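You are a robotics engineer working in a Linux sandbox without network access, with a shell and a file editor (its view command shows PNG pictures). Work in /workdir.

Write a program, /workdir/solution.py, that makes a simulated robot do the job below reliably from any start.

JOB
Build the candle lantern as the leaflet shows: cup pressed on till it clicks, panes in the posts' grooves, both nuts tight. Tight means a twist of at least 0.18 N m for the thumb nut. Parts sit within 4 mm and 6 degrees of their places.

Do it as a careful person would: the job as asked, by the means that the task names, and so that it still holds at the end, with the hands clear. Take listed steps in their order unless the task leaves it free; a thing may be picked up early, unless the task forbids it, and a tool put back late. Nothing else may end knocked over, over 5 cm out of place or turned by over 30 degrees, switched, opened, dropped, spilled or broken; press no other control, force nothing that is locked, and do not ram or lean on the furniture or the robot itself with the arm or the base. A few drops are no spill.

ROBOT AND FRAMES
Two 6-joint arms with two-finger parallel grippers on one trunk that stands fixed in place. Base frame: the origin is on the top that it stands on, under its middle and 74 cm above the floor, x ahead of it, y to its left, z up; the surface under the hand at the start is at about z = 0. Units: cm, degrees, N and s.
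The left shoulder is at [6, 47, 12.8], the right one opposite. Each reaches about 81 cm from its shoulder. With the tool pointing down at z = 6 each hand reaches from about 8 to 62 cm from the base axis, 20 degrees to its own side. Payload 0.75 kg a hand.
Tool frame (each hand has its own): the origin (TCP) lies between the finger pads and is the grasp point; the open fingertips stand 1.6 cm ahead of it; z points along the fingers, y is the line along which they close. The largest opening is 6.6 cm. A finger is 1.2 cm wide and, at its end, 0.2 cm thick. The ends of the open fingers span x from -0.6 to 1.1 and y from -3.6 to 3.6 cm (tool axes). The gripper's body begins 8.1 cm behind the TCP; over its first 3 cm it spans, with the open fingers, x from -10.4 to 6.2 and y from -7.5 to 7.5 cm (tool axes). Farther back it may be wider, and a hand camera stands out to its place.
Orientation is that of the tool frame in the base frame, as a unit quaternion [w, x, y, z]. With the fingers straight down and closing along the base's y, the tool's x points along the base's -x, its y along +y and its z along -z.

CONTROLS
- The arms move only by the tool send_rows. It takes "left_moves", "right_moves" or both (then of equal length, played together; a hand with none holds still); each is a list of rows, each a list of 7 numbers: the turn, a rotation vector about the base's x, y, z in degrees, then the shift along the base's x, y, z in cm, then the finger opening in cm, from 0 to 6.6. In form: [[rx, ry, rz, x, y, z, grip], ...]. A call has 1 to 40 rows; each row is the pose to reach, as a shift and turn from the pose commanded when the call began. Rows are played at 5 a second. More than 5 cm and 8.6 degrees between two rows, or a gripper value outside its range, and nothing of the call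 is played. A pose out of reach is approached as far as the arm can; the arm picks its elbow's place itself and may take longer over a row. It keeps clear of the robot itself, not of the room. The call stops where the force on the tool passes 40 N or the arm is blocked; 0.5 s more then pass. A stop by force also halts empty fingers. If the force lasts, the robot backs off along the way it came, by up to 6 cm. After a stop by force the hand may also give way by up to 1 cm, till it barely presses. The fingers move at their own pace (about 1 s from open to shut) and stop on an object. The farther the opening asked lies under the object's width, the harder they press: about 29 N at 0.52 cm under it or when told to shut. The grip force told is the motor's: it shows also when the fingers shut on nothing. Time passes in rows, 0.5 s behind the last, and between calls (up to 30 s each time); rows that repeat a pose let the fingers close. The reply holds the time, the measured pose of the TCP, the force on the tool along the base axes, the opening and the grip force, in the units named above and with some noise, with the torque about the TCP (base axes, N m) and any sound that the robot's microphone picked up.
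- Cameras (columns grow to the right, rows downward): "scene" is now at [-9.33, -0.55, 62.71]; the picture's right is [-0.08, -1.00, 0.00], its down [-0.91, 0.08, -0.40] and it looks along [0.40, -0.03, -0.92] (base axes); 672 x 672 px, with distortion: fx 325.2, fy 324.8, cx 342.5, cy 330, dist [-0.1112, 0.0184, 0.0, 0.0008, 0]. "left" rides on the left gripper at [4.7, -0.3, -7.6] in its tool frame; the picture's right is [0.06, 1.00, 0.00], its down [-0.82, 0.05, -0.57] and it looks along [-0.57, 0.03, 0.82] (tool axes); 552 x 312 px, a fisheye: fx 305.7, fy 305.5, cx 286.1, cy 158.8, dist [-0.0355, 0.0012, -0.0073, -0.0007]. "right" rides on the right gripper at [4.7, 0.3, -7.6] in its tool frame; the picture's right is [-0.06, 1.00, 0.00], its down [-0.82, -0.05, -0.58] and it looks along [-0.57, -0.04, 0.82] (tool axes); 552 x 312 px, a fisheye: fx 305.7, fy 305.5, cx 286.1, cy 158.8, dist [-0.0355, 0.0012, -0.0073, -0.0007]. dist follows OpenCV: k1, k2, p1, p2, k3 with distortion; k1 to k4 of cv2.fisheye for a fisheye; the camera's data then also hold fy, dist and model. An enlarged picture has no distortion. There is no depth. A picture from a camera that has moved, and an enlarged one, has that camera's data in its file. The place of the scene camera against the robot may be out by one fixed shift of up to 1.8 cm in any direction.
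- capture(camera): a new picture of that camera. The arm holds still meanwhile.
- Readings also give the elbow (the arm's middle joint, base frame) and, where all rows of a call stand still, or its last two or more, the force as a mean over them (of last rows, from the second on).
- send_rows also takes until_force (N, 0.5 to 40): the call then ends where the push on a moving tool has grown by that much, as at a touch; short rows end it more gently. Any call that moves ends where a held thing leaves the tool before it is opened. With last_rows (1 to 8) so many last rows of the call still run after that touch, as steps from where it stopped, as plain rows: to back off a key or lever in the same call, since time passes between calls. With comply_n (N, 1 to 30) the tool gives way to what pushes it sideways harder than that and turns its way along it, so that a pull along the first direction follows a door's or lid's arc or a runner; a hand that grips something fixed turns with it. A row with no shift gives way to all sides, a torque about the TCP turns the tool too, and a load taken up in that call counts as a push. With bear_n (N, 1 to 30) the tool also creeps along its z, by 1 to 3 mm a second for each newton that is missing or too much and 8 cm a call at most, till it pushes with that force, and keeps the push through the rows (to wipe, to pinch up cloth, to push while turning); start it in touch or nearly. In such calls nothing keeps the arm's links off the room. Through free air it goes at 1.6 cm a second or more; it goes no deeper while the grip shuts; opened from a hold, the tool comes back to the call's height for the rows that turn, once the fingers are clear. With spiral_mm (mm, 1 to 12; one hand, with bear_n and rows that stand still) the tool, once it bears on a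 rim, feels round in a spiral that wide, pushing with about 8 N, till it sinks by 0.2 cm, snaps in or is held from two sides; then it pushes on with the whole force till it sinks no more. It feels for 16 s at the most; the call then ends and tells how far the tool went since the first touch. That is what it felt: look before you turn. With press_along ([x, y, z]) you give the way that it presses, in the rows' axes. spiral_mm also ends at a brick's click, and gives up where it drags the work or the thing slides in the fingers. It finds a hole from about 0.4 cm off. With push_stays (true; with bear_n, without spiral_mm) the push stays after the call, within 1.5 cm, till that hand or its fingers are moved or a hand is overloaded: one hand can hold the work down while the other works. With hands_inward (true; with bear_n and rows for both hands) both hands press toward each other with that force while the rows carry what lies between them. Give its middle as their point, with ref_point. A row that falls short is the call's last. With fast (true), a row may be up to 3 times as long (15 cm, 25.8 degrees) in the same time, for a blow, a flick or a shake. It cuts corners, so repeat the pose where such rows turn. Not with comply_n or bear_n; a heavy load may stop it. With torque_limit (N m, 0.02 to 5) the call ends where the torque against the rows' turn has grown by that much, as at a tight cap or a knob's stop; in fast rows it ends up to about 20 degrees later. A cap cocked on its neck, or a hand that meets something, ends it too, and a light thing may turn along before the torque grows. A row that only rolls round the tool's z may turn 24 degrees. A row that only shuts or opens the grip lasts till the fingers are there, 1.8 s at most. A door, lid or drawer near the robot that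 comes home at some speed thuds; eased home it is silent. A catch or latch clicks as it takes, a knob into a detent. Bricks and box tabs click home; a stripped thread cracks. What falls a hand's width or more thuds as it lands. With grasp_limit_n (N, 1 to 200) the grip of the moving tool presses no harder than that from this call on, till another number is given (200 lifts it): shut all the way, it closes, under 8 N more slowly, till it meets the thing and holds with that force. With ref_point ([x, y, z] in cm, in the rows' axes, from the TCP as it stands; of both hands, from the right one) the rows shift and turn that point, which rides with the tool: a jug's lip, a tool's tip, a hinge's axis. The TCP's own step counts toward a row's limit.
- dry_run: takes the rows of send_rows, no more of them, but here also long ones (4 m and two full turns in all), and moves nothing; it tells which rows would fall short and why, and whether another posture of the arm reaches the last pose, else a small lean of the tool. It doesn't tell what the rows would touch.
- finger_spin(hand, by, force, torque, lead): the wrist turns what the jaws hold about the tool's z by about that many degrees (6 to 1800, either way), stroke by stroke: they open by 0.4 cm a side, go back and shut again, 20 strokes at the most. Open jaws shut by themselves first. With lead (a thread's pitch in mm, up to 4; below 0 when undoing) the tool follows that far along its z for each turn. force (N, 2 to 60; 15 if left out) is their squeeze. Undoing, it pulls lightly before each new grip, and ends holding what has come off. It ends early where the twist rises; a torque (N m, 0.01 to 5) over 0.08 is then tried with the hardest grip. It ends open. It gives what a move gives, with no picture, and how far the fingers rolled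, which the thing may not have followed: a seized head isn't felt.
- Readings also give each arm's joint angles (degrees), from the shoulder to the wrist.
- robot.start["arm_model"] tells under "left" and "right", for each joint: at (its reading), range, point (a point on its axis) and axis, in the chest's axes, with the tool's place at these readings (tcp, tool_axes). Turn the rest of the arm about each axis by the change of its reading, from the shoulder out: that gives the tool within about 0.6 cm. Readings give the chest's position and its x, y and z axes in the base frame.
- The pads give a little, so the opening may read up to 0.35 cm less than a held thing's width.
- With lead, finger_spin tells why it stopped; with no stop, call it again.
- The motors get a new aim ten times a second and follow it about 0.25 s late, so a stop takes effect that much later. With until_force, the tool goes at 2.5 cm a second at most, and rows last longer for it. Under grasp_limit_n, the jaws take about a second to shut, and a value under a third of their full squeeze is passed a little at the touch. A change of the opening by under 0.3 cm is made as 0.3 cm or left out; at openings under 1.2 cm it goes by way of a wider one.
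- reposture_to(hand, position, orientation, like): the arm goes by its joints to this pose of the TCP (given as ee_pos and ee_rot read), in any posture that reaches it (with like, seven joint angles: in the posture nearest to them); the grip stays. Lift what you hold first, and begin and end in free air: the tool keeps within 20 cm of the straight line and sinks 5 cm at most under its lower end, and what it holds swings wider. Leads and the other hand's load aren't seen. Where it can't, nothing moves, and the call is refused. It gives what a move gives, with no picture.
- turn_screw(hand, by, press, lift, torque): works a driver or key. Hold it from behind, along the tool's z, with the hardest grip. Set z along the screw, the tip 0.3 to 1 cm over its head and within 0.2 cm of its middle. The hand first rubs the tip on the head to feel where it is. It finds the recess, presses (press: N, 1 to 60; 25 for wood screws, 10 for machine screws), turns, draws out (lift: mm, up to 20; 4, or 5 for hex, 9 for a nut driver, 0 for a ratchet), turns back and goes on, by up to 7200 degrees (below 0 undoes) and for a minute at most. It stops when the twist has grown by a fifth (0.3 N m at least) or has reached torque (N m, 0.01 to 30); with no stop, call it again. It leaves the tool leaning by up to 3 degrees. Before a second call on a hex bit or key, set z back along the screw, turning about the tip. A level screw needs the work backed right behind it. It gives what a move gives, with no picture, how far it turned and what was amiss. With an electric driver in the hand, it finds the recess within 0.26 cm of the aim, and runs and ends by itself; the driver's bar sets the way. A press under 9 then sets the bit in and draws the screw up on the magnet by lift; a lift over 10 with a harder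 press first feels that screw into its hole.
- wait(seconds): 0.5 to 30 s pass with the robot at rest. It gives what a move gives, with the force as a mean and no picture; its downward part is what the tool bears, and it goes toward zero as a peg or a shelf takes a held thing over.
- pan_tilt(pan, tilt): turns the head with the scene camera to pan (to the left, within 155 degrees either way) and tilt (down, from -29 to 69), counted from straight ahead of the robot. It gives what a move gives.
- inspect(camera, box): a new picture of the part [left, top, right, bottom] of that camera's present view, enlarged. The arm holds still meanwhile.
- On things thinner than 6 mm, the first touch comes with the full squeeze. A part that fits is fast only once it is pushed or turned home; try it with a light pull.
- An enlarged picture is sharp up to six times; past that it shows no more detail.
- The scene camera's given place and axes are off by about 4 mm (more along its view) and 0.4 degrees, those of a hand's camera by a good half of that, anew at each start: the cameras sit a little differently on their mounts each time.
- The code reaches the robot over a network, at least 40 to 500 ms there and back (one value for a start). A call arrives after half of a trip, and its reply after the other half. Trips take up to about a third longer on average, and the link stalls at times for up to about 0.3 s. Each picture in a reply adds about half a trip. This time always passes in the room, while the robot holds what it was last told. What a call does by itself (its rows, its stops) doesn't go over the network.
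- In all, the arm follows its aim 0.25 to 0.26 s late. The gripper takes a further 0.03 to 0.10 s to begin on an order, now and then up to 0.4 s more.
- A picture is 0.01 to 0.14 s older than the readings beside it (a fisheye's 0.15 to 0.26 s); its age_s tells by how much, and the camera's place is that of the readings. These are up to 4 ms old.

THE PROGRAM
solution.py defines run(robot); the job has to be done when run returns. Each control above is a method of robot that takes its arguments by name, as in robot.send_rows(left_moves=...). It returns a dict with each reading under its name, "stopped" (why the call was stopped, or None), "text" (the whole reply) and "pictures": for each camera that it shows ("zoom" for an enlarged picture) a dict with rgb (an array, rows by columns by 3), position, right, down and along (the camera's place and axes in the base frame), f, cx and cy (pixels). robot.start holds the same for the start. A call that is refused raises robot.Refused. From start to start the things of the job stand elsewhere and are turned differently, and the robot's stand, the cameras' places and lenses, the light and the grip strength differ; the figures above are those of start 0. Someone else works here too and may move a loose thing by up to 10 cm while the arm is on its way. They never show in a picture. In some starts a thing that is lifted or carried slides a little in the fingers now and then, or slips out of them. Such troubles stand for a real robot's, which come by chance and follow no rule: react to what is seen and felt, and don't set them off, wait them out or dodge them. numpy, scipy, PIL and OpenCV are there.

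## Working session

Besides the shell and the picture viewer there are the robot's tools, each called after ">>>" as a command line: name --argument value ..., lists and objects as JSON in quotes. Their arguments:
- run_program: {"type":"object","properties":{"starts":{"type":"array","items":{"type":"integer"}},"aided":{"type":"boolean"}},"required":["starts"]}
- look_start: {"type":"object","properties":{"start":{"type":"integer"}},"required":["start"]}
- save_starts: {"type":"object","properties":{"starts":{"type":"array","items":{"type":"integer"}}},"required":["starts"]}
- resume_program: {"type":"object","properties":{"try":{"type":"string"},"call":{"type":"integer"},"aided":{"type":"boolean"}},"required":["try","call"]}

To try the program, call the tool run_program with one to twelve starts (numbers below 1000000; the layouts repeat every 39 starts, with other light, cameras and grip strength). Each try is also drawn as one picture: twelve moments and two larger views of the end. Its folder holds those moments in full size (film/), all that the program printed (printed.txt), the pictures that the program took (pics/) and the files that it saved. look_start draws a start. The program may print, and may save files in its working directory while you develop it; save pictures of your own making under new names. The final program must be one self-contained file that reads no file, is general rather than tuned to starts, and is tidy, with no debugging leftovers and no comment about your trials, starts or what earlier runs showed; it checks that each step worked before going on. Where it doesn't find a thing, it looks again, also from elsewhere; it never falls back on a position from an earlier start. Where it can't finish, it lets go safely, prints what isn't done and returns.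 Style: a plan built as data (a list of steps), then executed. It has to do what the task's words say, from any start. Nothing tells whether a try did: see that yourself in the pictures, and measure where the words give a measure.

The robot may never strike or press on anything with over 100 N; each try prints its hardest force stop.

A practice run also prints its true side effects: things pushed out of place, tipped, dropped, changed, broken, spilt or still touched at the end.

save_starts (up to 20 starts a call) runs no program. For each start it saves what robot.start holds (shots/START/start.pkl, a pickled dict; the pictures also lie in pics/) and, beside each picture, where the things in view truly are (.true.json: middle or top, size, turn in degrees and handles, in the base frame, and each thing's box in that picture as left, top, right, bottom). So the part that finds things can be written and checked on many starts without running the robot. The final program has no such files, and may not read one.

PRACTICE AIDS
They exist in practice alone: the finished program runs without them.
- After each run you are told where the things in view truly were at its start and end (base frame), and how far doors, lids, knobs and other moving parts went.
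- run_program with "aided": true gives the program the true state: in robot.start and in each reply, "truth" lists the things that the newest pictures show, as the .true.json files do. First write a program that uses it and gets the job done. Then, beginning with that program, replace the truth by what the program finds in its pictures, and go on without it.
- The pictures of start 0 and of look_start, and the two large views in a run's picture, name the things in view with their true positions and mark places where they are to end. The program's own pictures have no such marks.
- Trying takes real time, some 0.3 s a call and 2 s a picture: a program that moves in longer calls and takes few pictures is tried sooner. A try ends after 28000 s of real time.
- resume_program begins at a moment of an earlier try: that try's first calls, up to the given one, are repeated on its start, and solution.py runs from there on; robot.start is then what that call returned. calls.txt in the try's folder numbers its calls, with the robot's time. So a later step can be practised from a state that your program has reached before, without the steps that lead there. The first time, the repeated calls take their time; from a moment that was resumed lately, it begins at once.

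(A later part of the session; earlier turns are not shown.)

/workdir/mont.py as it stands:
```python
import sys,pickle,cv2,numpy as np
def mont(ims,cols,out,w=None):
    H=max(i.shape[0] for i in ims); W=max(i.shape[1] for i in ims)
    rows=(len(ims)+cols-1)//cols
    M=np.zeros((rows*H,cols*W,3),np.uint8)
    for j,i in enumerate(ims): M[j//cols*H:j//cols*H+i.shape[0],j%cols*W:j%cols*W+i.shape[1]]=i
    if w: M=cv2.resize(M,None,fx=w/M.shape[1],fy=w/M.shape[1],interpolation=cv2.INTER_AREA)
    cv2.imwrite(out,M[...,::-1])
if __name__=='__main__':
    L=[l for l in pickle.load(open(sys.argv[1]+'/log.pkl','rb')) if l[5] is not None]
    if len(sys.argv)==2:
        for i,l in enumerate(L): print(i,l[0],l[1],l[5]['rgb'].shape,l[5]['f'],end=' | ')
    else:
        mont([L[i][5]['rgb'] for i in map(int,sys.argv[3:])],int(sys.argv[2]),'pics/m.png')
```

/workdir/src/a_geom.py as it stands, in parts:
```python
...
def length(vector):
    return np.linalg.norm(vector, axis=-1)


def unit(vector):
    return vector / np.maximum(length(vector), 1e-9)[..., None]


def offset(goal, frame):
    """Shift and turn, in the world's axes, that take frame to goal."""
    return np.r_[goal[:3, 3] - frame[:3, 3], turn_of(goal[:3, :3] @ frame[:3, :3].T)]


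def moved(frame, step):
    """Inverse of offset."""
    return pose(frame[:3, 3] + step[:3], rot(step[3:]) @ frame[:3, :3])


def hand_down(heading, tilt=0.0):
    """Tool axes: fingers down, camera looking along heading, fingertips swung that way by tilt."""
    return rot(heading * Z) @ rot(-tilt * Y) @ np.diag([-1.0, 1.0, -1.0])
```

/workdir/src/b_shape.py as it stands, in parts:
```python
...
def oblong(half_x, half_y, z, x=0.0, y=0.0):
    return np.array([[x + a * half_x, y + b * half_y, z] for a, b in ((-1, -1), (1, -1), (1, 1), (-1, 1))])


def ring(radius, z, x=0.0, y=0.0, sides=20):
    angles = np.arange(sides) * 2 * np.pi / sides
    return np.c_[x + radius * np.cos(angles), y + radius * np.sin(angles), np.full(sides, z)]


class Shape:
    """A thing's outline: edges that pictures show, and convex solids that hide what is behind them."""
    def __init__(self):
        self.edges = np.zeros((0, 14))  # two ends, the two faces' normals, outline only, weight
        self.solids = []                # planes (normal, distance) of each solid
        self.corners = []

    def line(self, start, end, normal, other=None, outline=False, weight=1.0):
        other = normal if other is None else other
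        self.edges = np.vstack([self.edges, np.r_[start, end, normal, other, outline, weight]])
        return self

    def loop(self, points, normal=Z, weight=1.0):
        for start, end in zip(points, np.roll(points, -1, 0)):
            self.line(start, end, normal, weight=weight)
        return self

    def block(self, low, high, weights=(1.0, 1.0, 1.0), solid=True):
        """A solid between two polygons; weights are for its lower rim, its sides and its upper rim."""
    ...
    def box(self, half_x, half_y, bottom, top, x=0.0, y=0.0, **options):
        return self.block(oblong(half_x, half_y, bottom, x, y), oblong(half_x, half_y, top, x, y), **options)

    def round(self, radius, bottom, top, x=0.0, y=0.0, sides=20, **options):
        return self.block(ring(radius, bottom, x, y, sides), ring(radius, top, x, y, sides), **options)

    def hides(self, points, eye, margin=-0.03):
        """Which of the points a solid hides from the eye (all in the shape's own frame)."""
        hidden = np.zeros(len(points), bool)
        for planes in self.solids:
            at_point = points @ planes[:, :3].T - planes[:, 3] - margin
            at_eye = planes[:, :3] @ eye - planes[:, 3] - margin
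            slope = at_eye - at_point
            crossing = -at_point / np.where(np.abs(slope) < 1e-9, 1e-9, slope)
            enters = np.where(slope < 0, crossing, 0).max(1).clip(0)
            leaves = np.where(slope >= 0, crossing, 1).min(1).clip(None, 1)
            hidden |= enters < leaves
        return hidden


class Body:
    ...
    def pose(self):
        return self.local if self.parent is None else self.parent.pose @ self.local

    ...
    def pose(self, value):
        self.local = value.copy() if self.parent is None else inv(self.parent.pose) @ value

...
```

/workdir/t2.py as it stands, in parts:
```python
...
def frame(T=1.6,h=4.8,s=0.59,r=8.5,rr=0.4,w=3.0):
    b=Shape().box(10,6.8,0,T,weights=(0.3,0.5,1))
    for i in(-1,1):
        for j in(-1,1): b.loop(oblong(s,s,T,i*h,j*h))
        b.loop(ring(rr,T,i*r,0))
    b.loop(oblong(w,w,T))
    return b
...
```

View /workdir/pics/m2.png

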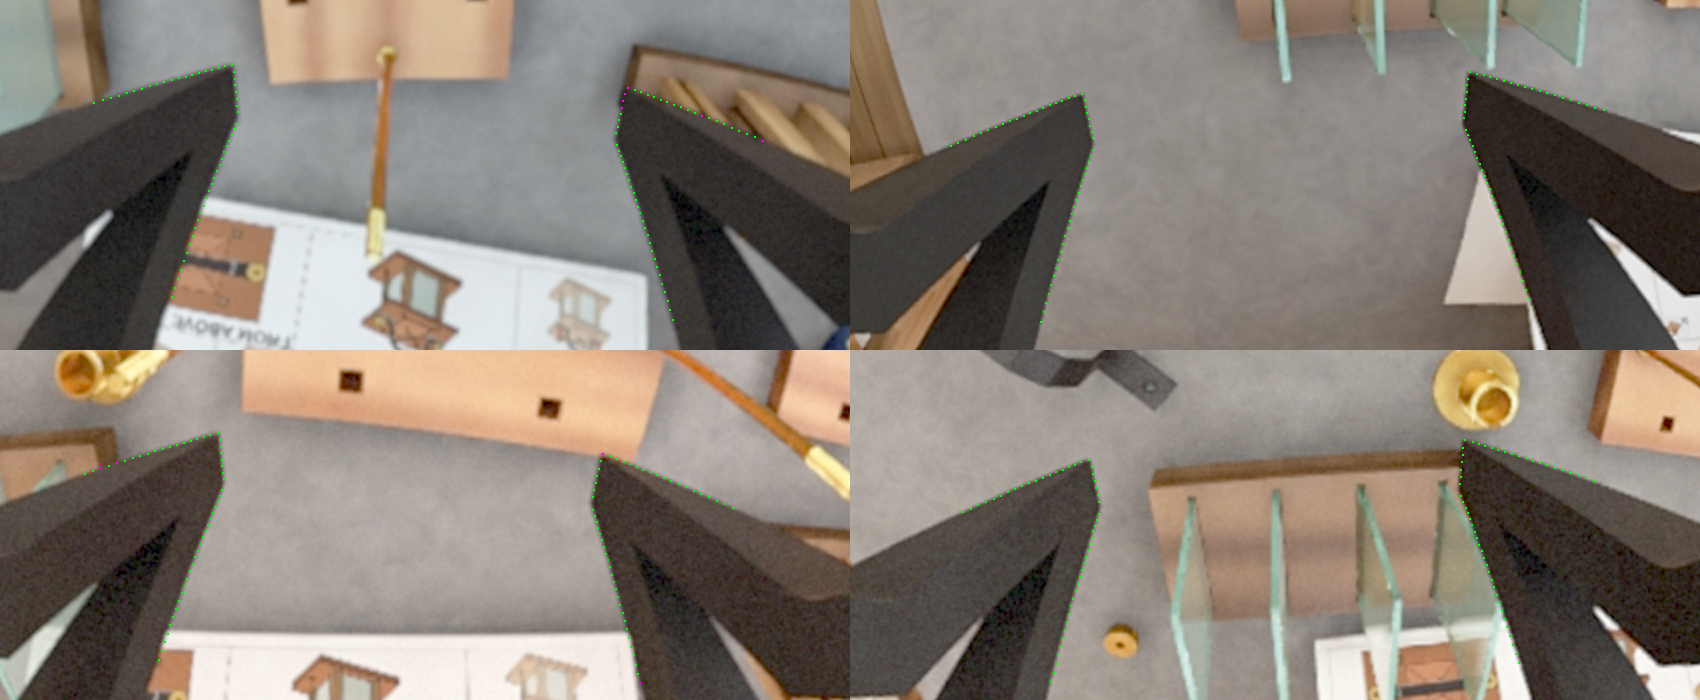

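```bash
cd /workdir; cat > src/c_parts.py <<'E'


# ---------------------------------------------------------------- the kit's parts (origin: middle of the foot)

BOARD = 2.2       # thickness of the base
SOCKET = 4.8      # the posts' sockets, from the base's middle
ROD = 8.5         # the rods, from the base's middle
ROD_TOP = 19.0
POST = 13.0       # a post between its shoulders
TENON = 1.5
PANE = 12.9
FRAME = 1.6
CORNERS = ((1, 1), (-1, 1), (-1, -1), (1, -1))


def base_shape():
    shape = Shape().box(10, 6.8, 0, BOARD, weights=(0.3, 0.5, 1))
    for a, b in CORNERS:
        shape.loop(oblong(0.54, 0.54, BOARD, a * SOCKET, b * SOCKET), weight=1.5)
    for x in (-ROD, ROD):
        shape.round(0.29, BOARD + 0.3, ROD_TOP - 0.05, x, sides=12, weights=(0, 0.6, 1))
        shape.round(0.59, BOARD, BOARD + 0.3, x, sides=6, weights=(0.3, 0, 1))
    return shape.round(0.38, BOARD, BOARD + 0.7, sides=12)


def frame_shape():
    shape = Shape().box(10, 6.8, 0, FRAME, weights=(0.3, 0.5, 1), solid=False)
    for side in (-1, 1):
        shape.box(3.5, 6.8, 0, FRAME, x=6.5 * side, weights=(0, 0, 0))
        shape.box(3.2, 1.9, 0, FRAME, y=4.9 * side, weights=(0, 0, 0))
        shape.loop(ring(0.4, FRAME, side * ROD, sides=12), weight=1.5)
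    for a, b in CORNERS:
        shape.loop(oblong(0.59, 0.59, FRAME, a * SOCKET, b * SOCKET), weight=1.5)
    return shape.loop(oblong(3.0, 3.0, FRAME))


def post_shape(grooves=True):
    """A post; its grooves are in the faces that look along +x and +y."""
    shape = Shape().box(1.09, 1.09, 0, POST)
    for shoulder, way in ((POST, 1), (0, -1)):
        neck = shoulder + way * (TENON - 0.15)
        shape.box(0.5, 0.5, shoulder, neck, weights=(0.5, 1, 1))
        shape.block(oblong(0.5, 0.5, neck), oblong(0.35, 0.35, shoulder + way * TENON), weights=(0, 0, 0.7))
    if grooves:
        for out, across in ((X, Y), (Y, X)):
            for side in (-0.25, 0.25):
                lip = 1.09 * out + side * across
                shape.line(lip, lip + POST * Z, out, weight=0.7)
                shape.line(lip + POST * Z, 0.5 * out + side * across + POST * Z, Z)
    return shape


def pane_shape():
    shape = Shape().box(4.15, 0.15, 0, PANE)
    shape.clear = True
    return shape


def cup_shape():
    shape = Shape().round(2.8, 0, 0.25, sides=32, weights=(0.4, 0, 1))
    shape.round(0.9, 0.25, 1.25, weights=(0, 0.5, 0)).round(1.41, 1.25, 3.4, weights=(0.4, 1, 1))
    return shape.loop(ring(1.13, 3.4))


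def candle_shape():
    shape = Shape().round(1.06, 0.2, 5.95)
    return shape.block(ring(1.06, 5.95), ring(0.76, 6.25), weights=(0, 0, 0.4))


def hood_shape():
    shape = Shape().box(2.85, 2.85, 0, 0.8, weights=(0, 0, 0)).box(3.9, 3.9, 0.8, 1.1, weights=(0.5, 0, 1))
    shape.block(oblong(3.9, 3.9, 1.1), oblong(1.4, 1.4, 3.22), weights=(0, 1, 1))
    shape.round(1.29, 3.22, 5.0, weights=(0.3, 0.7, 0))
    return shape.block(ring(1.62, 5.0), ring(0.1, 5.6), weights=(1, 0, 0))


def strap_shape():
    shape = Shape()
    for side in (-1, 1):
        shape.box(2.24, 1.1, 0, 0.26, side * 7.46, weights=(0.5, 0, 1))
        shape.loop(ring(0.41, 0.26, side * ROD, sides=12))
    half = np.array([(5.39, 0.26), (5.2, 4.6), (4.1, 6.48), (1.66, 7.58)])
    arch = np.r_[half, half[::-1] * [-1, 1]]
    for start, end in zip(arch, arch[1:]):
        out = unit(end - start)[::-1] * [0.125, -0.125]
        side = np.array([start - out, start + out, end + out, end - out])
        shape.block(np.insert(side, 1, -0.9, 1), np.insert(side, 1, 0.9, 1), weights=(0.7, 0, 0.7))
    return shape


def nut_shape():
    shape = Shape().round(0.8, 0, 0.5, sides=12, weights=(0, 0, 0)).round(1.27, 0.5, 1.6, weights=(0.7, 1, 1))
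    return shape.loop(ring(0.33, 1.6, sides=12), weight=2)


def rack_shape(half_x, half_y, height):
    return Shape().box(half_x, half_y, 0, height, weights=(0.3, 0.5, 1))


def finger_outline():
    """The edges of the open fingers that their own camera sees."""
    shape = Shape()
    for side in (-1, 1):
        near, far = np.array([0.86, 3.3 * side, 1.58]), np.array([-0.15, 3.3 * side, 1.58])
        shape.line(near, far, -Z, weight=2).line(far, far + [-0.67, 0, -4], -Z)
        shape.line(near + 0.05 * side * Y, near + [0.425, 1.45 * side, -2.5], -Z)
    return shape


def hand_shape(opening):
    """The gripper's solids in its tool frame."""
    shape, none = Shape(), (0, 0, 0)
    for side in (-1, 1):
        inner = side * opening / 2
        shape.block(oblong(0.58, 0.13, 1.62, 0.35, inner + side * 0.1),
                    oblong(1.9, 1.2, -4.6, 0.55, inner + side * 1.17), weights=none)
        shape.box(2.2, 1.1, -8.1, -4.6, 0.3, inner + side * 1.6, weights=none)
    shape.box(2.6, 7.5, -10.8, -8.1, weights=none).box(3.0, 2.6, -21, -10.8, weights=none)
    return shape.box(3.9, 2.4, -13.5, -8.1, -6.5, weights=none)
E
python3 - <<'E'
import re
p='/workdir/src/b_shape.py'; s=open(p).read()
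s=s.replace("""        self.corners = []
""","""        self.corners = []
        self.clear = False              # glass hides nothing
""").replace("""        for planes in self.solids:
            at_point""","""        for planes in () if self.clear else self.solids:
            at_point""")
open(p,'w').write(s)
E
cat > src/e_kin.py <<'E'


# ---------------------------------------------------------------- an arm's geometry

def quaternion_pose(place, quaternion):
    return pose(place, Rotation.from_quat(np.roll(quaternion, -1)).as_matrix())


class Linkage:
    """Waist, shoulder, elbow, forearm roll, wrist and tool roll, with the errors of their readings."""

    STRETCH = 59.0  # farthest that the wrist is taken from the shoulder

    def __init__(self, start, side):
        model, used = start["arm_model"][side], [0, 1, 3, 4, 5, 6]
        points = np.array(model["point"]) + start["chest position"]
        mirror = np.sign(model["axis"][0][2])
        self.signs = np.array([mirror, 1, 1, mirror, 1, mirror])
        self.used = used
        self.limits = np.array(model["range"])[used]
        self.shoulder = points[1]
        upper = points[3] - points[1]
        self.lengths = length(np.array([upper, points[5] - points[3], model["tcp"] - np.array(model["point"][5])]))
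        outward = np.cross(model["axis"][1], Z)
        self.bend = np.degrees(np.arctan2(upper @ outward, upper[2])) - model["at"][1]
        # errors: six joint zeros, four sags, the shoulder's pose, the tool's pose
        self.errors = np.zeros(22)
        self.doubt = np.diag(np.r_[1.0, 1.0, 1.0, 2.5, 2.5, 3.5, [0.6] * 4, 1.0, 1.0, 0.2, [0.5] * 3,
                                   [0.06] * 3, [0.4] * 3]**2)

    def chain(self, joints):
        """The tool's pose, and a point on each joint's axis and that axis."""
        waist = rot(joints[0] * Z)
        elbow = self.shoulder + waist @ rot((joints[1] + self.bend) * Y)[:, 2] * self.lengths[0]
        forearm = waist @ rot((joints[1] + joints[2]) * Y)
        wrist = elbow + forearm[:, 2] * self.lengths[1]
        rolled = forearm @ rot(joints[3] * Z)
        tool = rolled @ rot(joints[4] * Y) @ rot(joints[5] * Z)
        points = np.array([self.shoulder, self.shoulder, elbow, wrist, wrist, wrist])
        axes = np.array([Z, waist[:, 1], waist[:, 1], forearm[:, 2], rolled[:, 1], tool[:, 2]])
        return pose(wrist + tool[:, 2] * self.lengths[2], tool), points, axes

    def told(self, joints):
        """The pose that the robot reports at these joint angles."""
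        return self.chain(joints)[0]

    def jacobian(self, joints):
        tool, points, axes = self.chain(joints)
        return np.vstack([np.radians(np.cross(axes, tool[:3, 3] - points)).T, axes.T])

    def real(self, joints, errors=None):
        """Where the tool really is at these joint angles."""
        errors = self.errors if errors is None else errors
        load = np.degrees(self.jacobian(joints)[2]) / 50
        tool = self.told(joints + errors[:6] + load * np.r_[0, errors[6:10], 0])
        stand = pose(self.shoulder)
        return moved(stand, errors[10:16]) @ inv(stand) @ tool @ moved(np.eye(4), errors[16:])

    def sensitivity(self, joints):
        now = self.real(joints)
        return np.array([offset(self.real(joints, self.errors + 0.01 * step), now) for step in np.eye(22)]).T * 100

    def joints_told(self, goal, stretch=None):
        """Joint angles at which the robot reports this pose, or None where it is out of reach."""
        wrist = goal[:3, 3] - goal[:3, 2] * self.lengths[2] - self.shoulder
        span, (upper, fore, _) = length(wrist), self.lengths
        if not 8 < span < (stretch or upper + fore):
            return None
        waist = np.degrees(np.arctan2(wrist[1], wrist[0]))
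        slope = np.degrees(np.arctan2(length(wrist[:2]), wrist[2]))
        first = slope - np.degrees(np.arccos((upper**2 + span**2 - fore**2) / (2 * upper * span))) - self.bend
        second = slope + np.degrees(np.arccos((fore**2 + span**2 - upper**2) / (2 * fore * span)))
        rest = (rot(waist * Z) @ rot(second * Y)).T @ goal[:3, :3]
        wrist_angles = np.degrees([np.arctan2(rest[1, 2], rest[0, 2]), np.arccos(np.clip(rest[2, 2], -1, 1)),
                                   np.arctan2(rest[2, 1], -rest[2, 0])])
        return np.r_[waist, first, second - first, wrist_angles]

    def allowed(self, joints, spare=4.0):
        return (joints is not None and np.all(joints > self.limits[:, 0] + spare)
                and np.all(joints < self.limits[:, 1] - spare) and abs(joints[3]) < 110 and joints[4] > 12)

    def solve(self, goal, stretch=STRETCH):
        """Joint angles that really put the tool at goal, or None."""
        joints = self.joints_told(goal)
        for _ in range(3):
            if joints is None:
                return None
            told = goal @ inv(self.real(joints)) @ self.told(joints)
            joints = self.joints_told(told)
        if joints is None or self.joints_told(told, stretch) is None:
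            return None
        return joints if self.allowed(joints) else None

    def read(self, reply, side):
        """Joint angles from a reply, sharpened by the reported pose."""
        joints = np.array(reply[side + "_joint angles"])[self.used] * self.signs
        reported = quaternion_pose(reply[side + "_ee_pos"], reply[side + "_ee_rot"])
        scale = np.r_[[1 / 0.007] * 3, [1 / 0.04] * 3]
        rows = np.vstack([self.jacobian(joints) * scale[:, None], np.eye(6) / 0.04])
        gaps = np.r_[offset(reported, self.told(joints)) * scale, np.zeros(6)]
        return joints + np.linalg.lstsq(rows, gaps, rcond=None)[0]
E
cat > solution.py <<'E'
import sys; sys.path.insert(0,'/workdir')
from dev import *
def run(robot):
    LOG=[]; rng=np.random.default_rng(0)
    for side,places in(('right',[(18,-6,26,70),(30,-30,22,20)]),('left',[(25,5,24,-30)])):
        K=Linkage(robot.start,side); st=robot.start
        S=dict(q=K.read(st,side)); S['c']=S['q'].copy()
        print(K.lengths,K.bend,offset(K.told(np.array(st[side+'_joint angles'])[K.used]*K.signs),quaternion_pose(st[side+'_ee_pos'],st[side+'_ee_rot'])))
        def send(cs,tag,**kw):
            a=K.told(S['c']); rows=[np.r_[offset(K.told(c),a)[[3,4,5,0,1,2]],6.6].tolist() for c in cs]
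            r=robot.send_rows(**{side+'_moves':rows},**kw); S['c']=cs[-1].copy(); S['q']=K.read(r,side)
            LOG.append((side,tag,r['t'],S['c'].copy(),S['q'].copy(),r[side+'_ft_force'],r[side+'_moment'])); return r
        for x,y,z,h in places:
            g=K.solve(pose((x,y,z),hand_down(h))); c0=S['c'].copy()
            send([c0+(g-c0)*k/20 for k in range(1,21)],'big')
            for k in range(5): send([g],'hold')
            send([g]*20,'hold')
            # triangle wave on all joints
            for way in (1,-1,1):
                for k in range(10 if way<0 else 6): send([S['c']+0.3*way*np.array([1,1,-1,1,1,1])],'tri')
                for k in range(2): send([S['c']]*5,'hold')
            # slow ramps
            for way in (-1,1):
                c0=S['c'].copy(); send([c0+0.3*way*k*np.array([1,1,-1,1,1,1]) for k in range(1,11)],'ramp'); send([S['c']]*5,'hold')
    pickle.dump(LOG,open('log.pkl','wb'))
E
```

```text
(no output)
```

>>> run_program --starts '[5]' --aided true

```text
start 5: the program ran to its end; ended at 144 s after 117 calls; force stops 0; side effects: none; picture: runs/007_start5/film.png
truly, at the start (base frame, cm): lantern base middle [31.1, -0.7, 9.5], turned -163.0 degrees; beeswax candle middle [14.0, -1.1, 3.5], turned 154.0 degrees; corner post middle [42.5, 30.4, 8.5], turned -90.0 degrees; glass pane middle [40.5, -24.4, 7.0], turned 0.0 degrees; corner post middle [42.5, 24.8, 8.5], turned 0.0 degrees; glass pane middle [40.5, -29.4, 7.0], turned 0.0 degrees; corner post middle [42.5, 19.2, 8.5], turned -90.0 degrees; glass pane middle [40.5, -34.6, 7.0], turned 0.0 degrees; corner post middle [42.5, 13.6, 8.5], turned 180.0 degrees; glass pane middle [40.5, -39.4, 7.0], turned 0.0 degrees; top frame middle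 [13.7, 26.9, 0.8], turned -157.0 degrees; copper hood middle [24.9, -26.6, 2.8], turned 123.0 degrees; strap handle middle [29.8, -45.3, 3.8], turned -92.0 degrees; candle cup middle [12.7, -19.2, 1.7], turned 74.0 degrees; thumb nut middle [24.4, -13.4, 0.8], turned 17.0 degrees; thumb nut middle [43.1, -49.9, 0.8], turned 27.0 degrees
truly, at the end (base frame, cm): lantern base middle [31.1, -0.7, 9.5], turned -163.0 degrees; beeswax candle middle [14.0, -1.1, 3.5], turned 154.0 degrees; corner post middle [42.5, 30.4, 8.5], turned -90.0 degrees; glass pane middle [40.5, -24.4, 7.0], turned 0.0 degrees; corner post middle [42.5, 24.8, 8.5], turned 0.0 degrees; glass pane middle [40.5, -29.4, 7.0], turned 0.0 degrees; corner post middle [42.5, 19.2, 8.5], turned -90.0 degrees; glass pane middle [40.5, -34.6, 7.0], turned 0.0 degrees; corner post middle [42.5, 13.6, 8.5], turned 180.0 degrees; glass pane middle [40.5, -39.4, 7.0], turned 0.0 degrees; top frame middle [13.7, 26.9, 0.8], turned -157.0 degrees; copper hood middle [24.9, -26.6, 2.8], turned 123.0 degrees; strap handle middle [29.8, -45.3, 3.8], turned -92.0 degrees; candle cup middle [12.7, -19.2, 1.7], turned 74.0 degrees; thumb nut middle [24.4, -13.4, 0.8], turned 17.0 degrees; thumb nut middle [43.1, -49.9, 0.8], turned 27.0 degrees
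[30.59 30.   19.97] 11.22074702220861 [-0.01  0.   -0.01  0.06  0.1  -0.04]
[30.59 30.01 19.97] 11.220144018217631 [-0.02  0.05 -0.04 -0.01  0.08 -0.01]
```

```bash
cd /workdir; ls; wc -l src/*.py; cat solution.py
```

```text
__pycache__
cal5.pkl
cal5left.pkl
cal5right.pkl
dev.py
explib.py
kin0.py
mont.py
parfit.py
pics
runs
shots
solution.py
src
start0
t1.py
t2.py
t3.py
t4.py
t5.py
t6.py
t7.py
t8.py
tab.py
   75 src/a_geom.py
   99 src/b_shape.py
  119 src/c_parts.py
  295 src/d_view.py
  101 src/e_kin.py
  689 total
import sys; sys.path.insert(0,'/workdir')
from dev import *
def run(robot):
    LOG=[]; rng=np.random.default_rng(0)
    for side,places in(('right',[(18,-6,26,70),(30,-30,22,20)]),('left',[(25,5,24,-30)])):
        K=Linkage(robot.start,side); st=robot.start
        S=dict(q=K.read(st,side)); S['c']=S['q'].copy()
        print(K.lengths,K.bend,offset(K.told(np.array(st[side+'_joint angles'])[K.used]*K.signs),quaternion_pose(st[side+'_ee_pos'],st[side+'_ee_rot'])))
        def send(cs,tag,**kw):
            a=K.told(S['c']); rows=[np.r_[offset(K.told(c),a)[[3,4,5,0,1,2]],6.6].tolist() for c in cs]
            r=robot.send_rows(**{side+'_moves':rows},**kw); S['c']=cs[-1].copy(); S['q']=K.read(r,side)
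            LOG.append((side,tag,r['t'],S['c'].copy(),S['q'].copy(),r[side+'_ft_force'],r[side+'_moment'])); return r
        for x,y,z,h in places:
            g=K.solve(pose((x,y,z),hand_down(h))); c0=S['c'].copy()
            send([c0+(g-c0)*k/20 for k in range(1,21)],'big')
            for k in range(5): send([g],'hold')
            send([g]*20,'hold')
            # triangle wave on all joints
            for way in (1,-1,1):
                for k in range(10 if way<0 else 6): send([S['c']+0.3*way*np.array([1,1,-1,1,1,1])],'tri')
                for k in range(2): send([S['c']]*5,'hold')
            # slow ramps
            for way in (-1,1):
                c0=S['c'].copy(); send([c0+0.3*way*k*np.array([1,1,-1,1,1,1]) for k in range(1,11)],'ramp'); send([S['c']]*5,'hold')
    pickle.dump(LOG,open('log.pkl','wb'))
```

```bash
cd /workdir; cat src/a_geom.py src/b_shape.py src/c_parts.py
```

```text
import cv2
import numpy as np
from scipy.spatial.transform import Rotation

X, Y, Z = np.eye(3)


# ---------------------------------------------------------------- geometry (cm, degrees)

def rot(vector):
    """Rotation matrix of a rotation vector in degrees."""
    return cv2.Rodrigues(np.radians(np.asarray(vector, float)))[0]


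def turn_of(matrix):
    """Rotation vector, in degrees, of a rotation matrix or a pose."""
    return Rotation.from_matrix(matrix[:3, :3]).as_rotvec(degrees=True)


def pose(place=(0, 0, 0), axes=np.eye(3)):
    result = np.eye(4)
    result[:3, :3], result[:3, 3] = axes, place
    return result


def flat(x, y, yaw=0.0, z=0.0):
    """Pose of an upright thing."""
    return pose((x, y, z), rot(yaw * Z))


def inv(frame):
    return pose(-frame[:3, :3].T @ frame[:3, 3], frame[:3, :3].T)


def apply(frame, points):
    return np.asarray(points, float) @ frame[:3, :3].T + frame[:3, 3]


def shifted(frame, shift):
    return pose(frame[:3, 3] + shift, frame[:3, :3])


def yaw_of(frame):
    return np.degrees(np.arctan2(frame[1, 0], frame[0, 0]))


def lean_of(frame):
    return np.degrees(np.arccos(np.clip(frame[2, 2], -1, 1)))


def wrap(angle, period=360.0):
    return (angle + period / 2) % period - period / 2


def length(vector):
    return np.linalg.norm(vector, axis=-1)


def unit(vector):
    return vector / np.maximum(length(vector), 1e-9)[..., None]


def offset(goal, frame):
    """Shift and turn, in the world's axes, that take frame to goal."""
    return np.r_[goal[:3, 3] - frame[:3, 3], turn_of(goal[:3, :3] @ frame[:3, :3].T)]


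def moved(frame, step):
    """Inverse of offset."""
    return pose(frame[:3, 3] + step[:3], rot(step[3:]) @ frame[:3, :3])


def hand_down(heading, tilt=0.0):
    """Tool axes: fingers down, camera looking along heading, fingertips swung that way by tilt."""
    return rot(heading * Z) @ rot(-tilt * Y) @ np.diag([-1.0, 1.0, -1.0])


# ---------------------------------------------------------------- shapes

def oblong(half_x, half_y, z, x=0.0, y=0.0):
    return np.array([[x + a * half_x, y + b * half_y, z] for a, b in ((-1, -1), (1, -1), (1, 1), (-1, 1))])


def ring(radius, z, x=0.0, y=0.0, sides=20):
    angles = np.arange(sides) * 2 * np.pi / sides
    return np.c_[x + radius * np.cos(angles), y + radius * np.sin(angles), np.full(sides, z)]


class Shape:
    """A thing's outline: edges that pictures show, and convex solids that hide what is behind them."""

    def __init__(self):
        self.edges = np.zeros((0, 14))  # two ends, the two faces' normals, outline only, weight
        self.solids = []                # planes (normal, distance) of each solid
        self.corners = []
        self.clear = False              # glass hides nothing

    def line(self, start, end, normal, other=None, outline=False, weight=1.0):
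        other = normal if other is None else other
        self.edges = np.vstack([self.edges, np.r_[start, end, normal, other, outline, weight]])
        return self

    def loop(self, points, normal=Z, weight=1.0):
        for start, end in zip(points, np.roll(points, -1, 0)):
            self.line(start, end, normal, weight=weight)
        return self

    def block(self, low, high, weights=(1.0, 1.0, 1.0), solid=True):
        """A solid between two polygons; weights are for its lower rim, its sides and its upper rim."""
        count = len(low)
        middle = np.r_[low, high].mean(0)
        after = np.roll(np.arange(count), -1)
        normals = unit(np.vstack([np.cross(low[after] - low, high - low),
                                  np.cross(low[1] - low[0], low[2] - low[1]),
                                  np.cross(high[1] - high[0], high[2] - high[1])]))
        anchors = np.vstack([low, low[:1], high[:1]])
        normals *= np.sign(np.sum(normals * (anchors - middle), 1))[:, None]
        for i, j in enumerate(after):
            if weights[0]:
                self.line(low[i], low[j], normals[i], normals[-2], weight=weights[0])
            if weights[1]:
                self.line(low[j], high[j], normals[i], normals[j], count > 8, weights[1])
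            if weights[2]:
                self.line(high[i], high[j], normals[i], normals[-1], weight=weights[2])
        if solid:
            self.solids.append(np.c_[normals, np.sum(normals * anchors, 1)])
            self.corners.append(np.r_[low, high])
        return self

    def box(self, half_x, half_y, bottom, top, x=0.0, y=0.0, **options):
        return self.block(oblong(half_x, half_y, bottom, x, y), oblong(half_x, half_y, top, x, y), **options)

    def round(self, radius, bottom, top, x=0.0, y=0.0, sides=20, **options):
        return self.block(ring(radius, bottom, x, y, sides), ring(radius, top, x, y, sides), **options)

    def hides(self, points, eye, margin=-0.03):
        """Which of the points a solid hides from the eye (all in the shape's own frame)."""
        hidden = np.zeros(len(points), bool)
        for planes in () if self.clear else self.solids:
            at_point = points @ planes[:, :3].T - planes[:, 3] - margin
            at_eye = planes[:, :3] @ eye - planes[:, 3] - margin
            slope = at_eye - at_point
            crossing = -at_point / np.where(np.abs(slope) < 1e-9, 1e-9, slope)
            enters = np.where(slope < 0, crossing, 0).max(1).clip(0)
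            leaves = np.where(slope >= 0, crossing, 1).min(1).clip(None, 1)
            hidden |= enters < leaves
        return hidden


class Body:
    """Something with a pose: free in the room, or riding on a parent (a hand, the lantern's base)."""

    def __init__(self, name, shape=None, local=np.eye(4), parent=None):
        self.name, self.shape, self.local, self.parent = name, shape, local.copy(), parent

    @property
    def pose(self):
        return self.local if self.parent is None else self.parent.pose @ self.local

    @pose.setter
    def pose(self, value):
        self.local = value.copy() if self.parent is None else inv(self.parent.pose) @ value

    @property
    def place(self):
        return self.pose[:3, 3]

    def attach(self, parent):
        now = self.pose
        self.parent = parent
        self.pose = now

    def rides_on(self, other):
        return self is other or (self.parent is not None and self.parent.rides_on(other))


# ---------------------------------------------------------------- the kit's parts (origin: middle of the foot)

BOARD = 2.2       # thickness of the base
SOCKET = 4.8      # the posts' sockets, from the base's middle
ROD = 8.5         # the rods, from the base's middle
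ROD_TOP = 19.0
POST = 13.0       # a post between its shoulders
TENON = 1.5
PANE = 12.9
FRAME = 1.6
CORNERS = ((1, 1), (-1, 1), (-1, -1), (1, -1))


def base_shape():
    shape = Shape().box(10, 6.8, 0, BOARD, weights=(0.3, 0.5, 1))
    for a, b in CORNERS:
        shape.loop(oblong(0.54, 0.54, BOARD, a * SOCKET, b * SOCKET), weight=1.5)
    for x in (-ROD, ROD):
        shape.round(0.29, BOARD + 0.3, ROD_TOP - 0.05, x, sides=12, weights=(0, 0.6, 1))
        shape.round(0.59, BOARD, BOARD + 0.3, x, sides=6, weights=(0.3, 0, 1))
    return shape.round(0.38, BOARD, BOARD + 0.7, sides=12)


def frame_shape():
    shape = Shape().box(10, 6.8, 0, FRAME, weights=(0.3, 0.5, 1), solid=False)
    for side in (-1, 1):
        shape.box(3.5, 6.8, 0, FRAME, x=6.5 * side, weights=(0, 0, 0))
        shape.box(3.2, 1.9, 0, FRAME, y=4.9 * side, weights=(0, 0, 0))
        shape.loop(ring(0.4, FRAME, side * ROD, sides=12), weight=1.5)
    for a, b in CORNERS:
        shape.loop(oblong(0.59, 0.59, FRAME, a * SOCKET, b * SOCKET), weight=1.5)
    return shape.loop(oblong(3.0, 3.0, FRAME))


def post_shape(grooves=True):
    """A post; its grooves are in the faces that look along +x and +y."""
    shape = Shape().box(1.09, 1.09, 0, POST)
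    for shoulder, way in ((POST, 1), (0, -1)):
        neck = shoulder + way * (TENON - 0.15)
        shape.box(0.5, 0.5, shoulder, neck, weights=(0.5, 1, 1))
        shape.block(oblong(0.5, 0.5, neck), oblong(0.35, 0.35, shoulder + way * TENON), weights=(0, 0, 0.7))
    if grooves:
        for out, across in ((X, Y), (Y, X)):
            for side in (-0.25, 0.25):
                lip = 1.09 * out + side * across
                shape.line(lip, lip + POST * Z, out, weight=0.7)
                shape.line(lip + POST * Z, 0.5 * out + side * across + POST * Z, Z)
    return shape


def pane_shape():
    shape = Shape().box(4.15, 0.15, 0, PANE)
    shape.clear = True
    return shape


def cup_shape():
    shape = Shape().round(2.8, 0, 0.25, sides=32, weights=(0.4, 0, 1))
    shape.round(0.9, 0.25, 1.25, weights=(0, 0.5, 0)).round(1.41, 1.25, 3.4, weights=(0.4, 1, 1))
    return shape.loop(ring(1.13, 3.4))


def candle_shape():
    shape = Shape().round(1.06, 0.2, 5.95)
    return shape.block(ring(1.06, 5.95), ring(0.76, 6.25), weights=(0, 0, 0.4))


def hood_shape():
    shape = Shape().box(2.85, 2.85, 0, 0.8, weights=(0, 0, 0)).box(3.9, 3.9, 0.8, 1.1, weights=(0.5, 0, 1))
    shape.block(oblong(3.9, 3.9, 1.1), oblong(1.4, 1.4, 3.22), weights=(0, 1, 1))
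    shape.round(1.29, 3.22, 5.0, weights=(0.3, 0.7, 0))
    return shape.block(ring(1.62, 5.0), ring(0.1, 5.6), weights=(1, 0, 0))


def strap_shape():
    shape = Shape()
    for side in (-1, 1):
        shape.box(2.24, 1.1, 0, 0.26, side * 7.46, weights=(0.5, 0, 1))
        shape.loop(ring(0.41, 0.26, side * ROD, sides=12))
    half = np.array([(5.39, 0.26), (5.2, 4.6), (4.1, 6.48), (1.66, 7.58)])
    arch = np.r_[half, half[::-1] * [-1, 1]]
    for start, end in zip(arch, arch[1:]):
        out = unit(end - start)[::-1] * [0.125, -0.125]
        side = np.array([start - out, start + out, end + out, end - out])
        shape.block(np.insert(side, 1, -0.9, 1), np.insert(side, 1, 0.9, 1), weights=(0.7, 0, 0.7))
    return shape


def nut_shape():
    shape = Shape().round(0.8, 0, 0.5, sides=12, weights=(0, 0, 0)).round(1.27, 0.5, 1.6, weights=(0.7, 1, 1))
    return shape.loop(ring(0.33, 1.6, sides=12), weight=2)


def rack_shape(half_x, half_y, height):
    return Shape().box(half_x, half_y, 0, height, weights=(0.3, 0.5, 1))


def finger_outline():
    """The edges of the open fingers that their own camera sees."""
    shape = Shape()
    for side in (-1, 1):
        near, far = np.array([0.86, 3.3 * side, 1.58]), np.array([-0.15, 3.3 * side, 1.58])
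        shape.line(near, far, -Z, weight=2).line(far, far + [-0.67, 0, -4], -Z)
        shape.line(near + 0.05 * side * Y, near + [0.425, 1.45 * side, -2.5], -Z)
    return shape


def hand_shape(opening):
    """The gripper's solids in its tool frame."""
    shape, none = Shape(), (0, 0, 0)
    for side in (-1, 1):
        inner = side * opening / 2
        shape.block(oblong(0.58, 0.13, 1.62, 0.35, inner + side * 0.1),
                    oblong(1.9, 1.2, -4.6, 0.55, inner + side * 1.17), weights=none)
        shape.box(2.2, 1.1, -8.1, -4.6, 0.3, inner + side * 1.6, weights=none)
    shape.box(2.6, 7.5, -10.8, -8.1, weights=none).box(3.0, 2.6, -21, -10.8, weights=none)
    return shape.box(3.9, 2.4, -13.5, -8.1, -6.5, weights=none)
```

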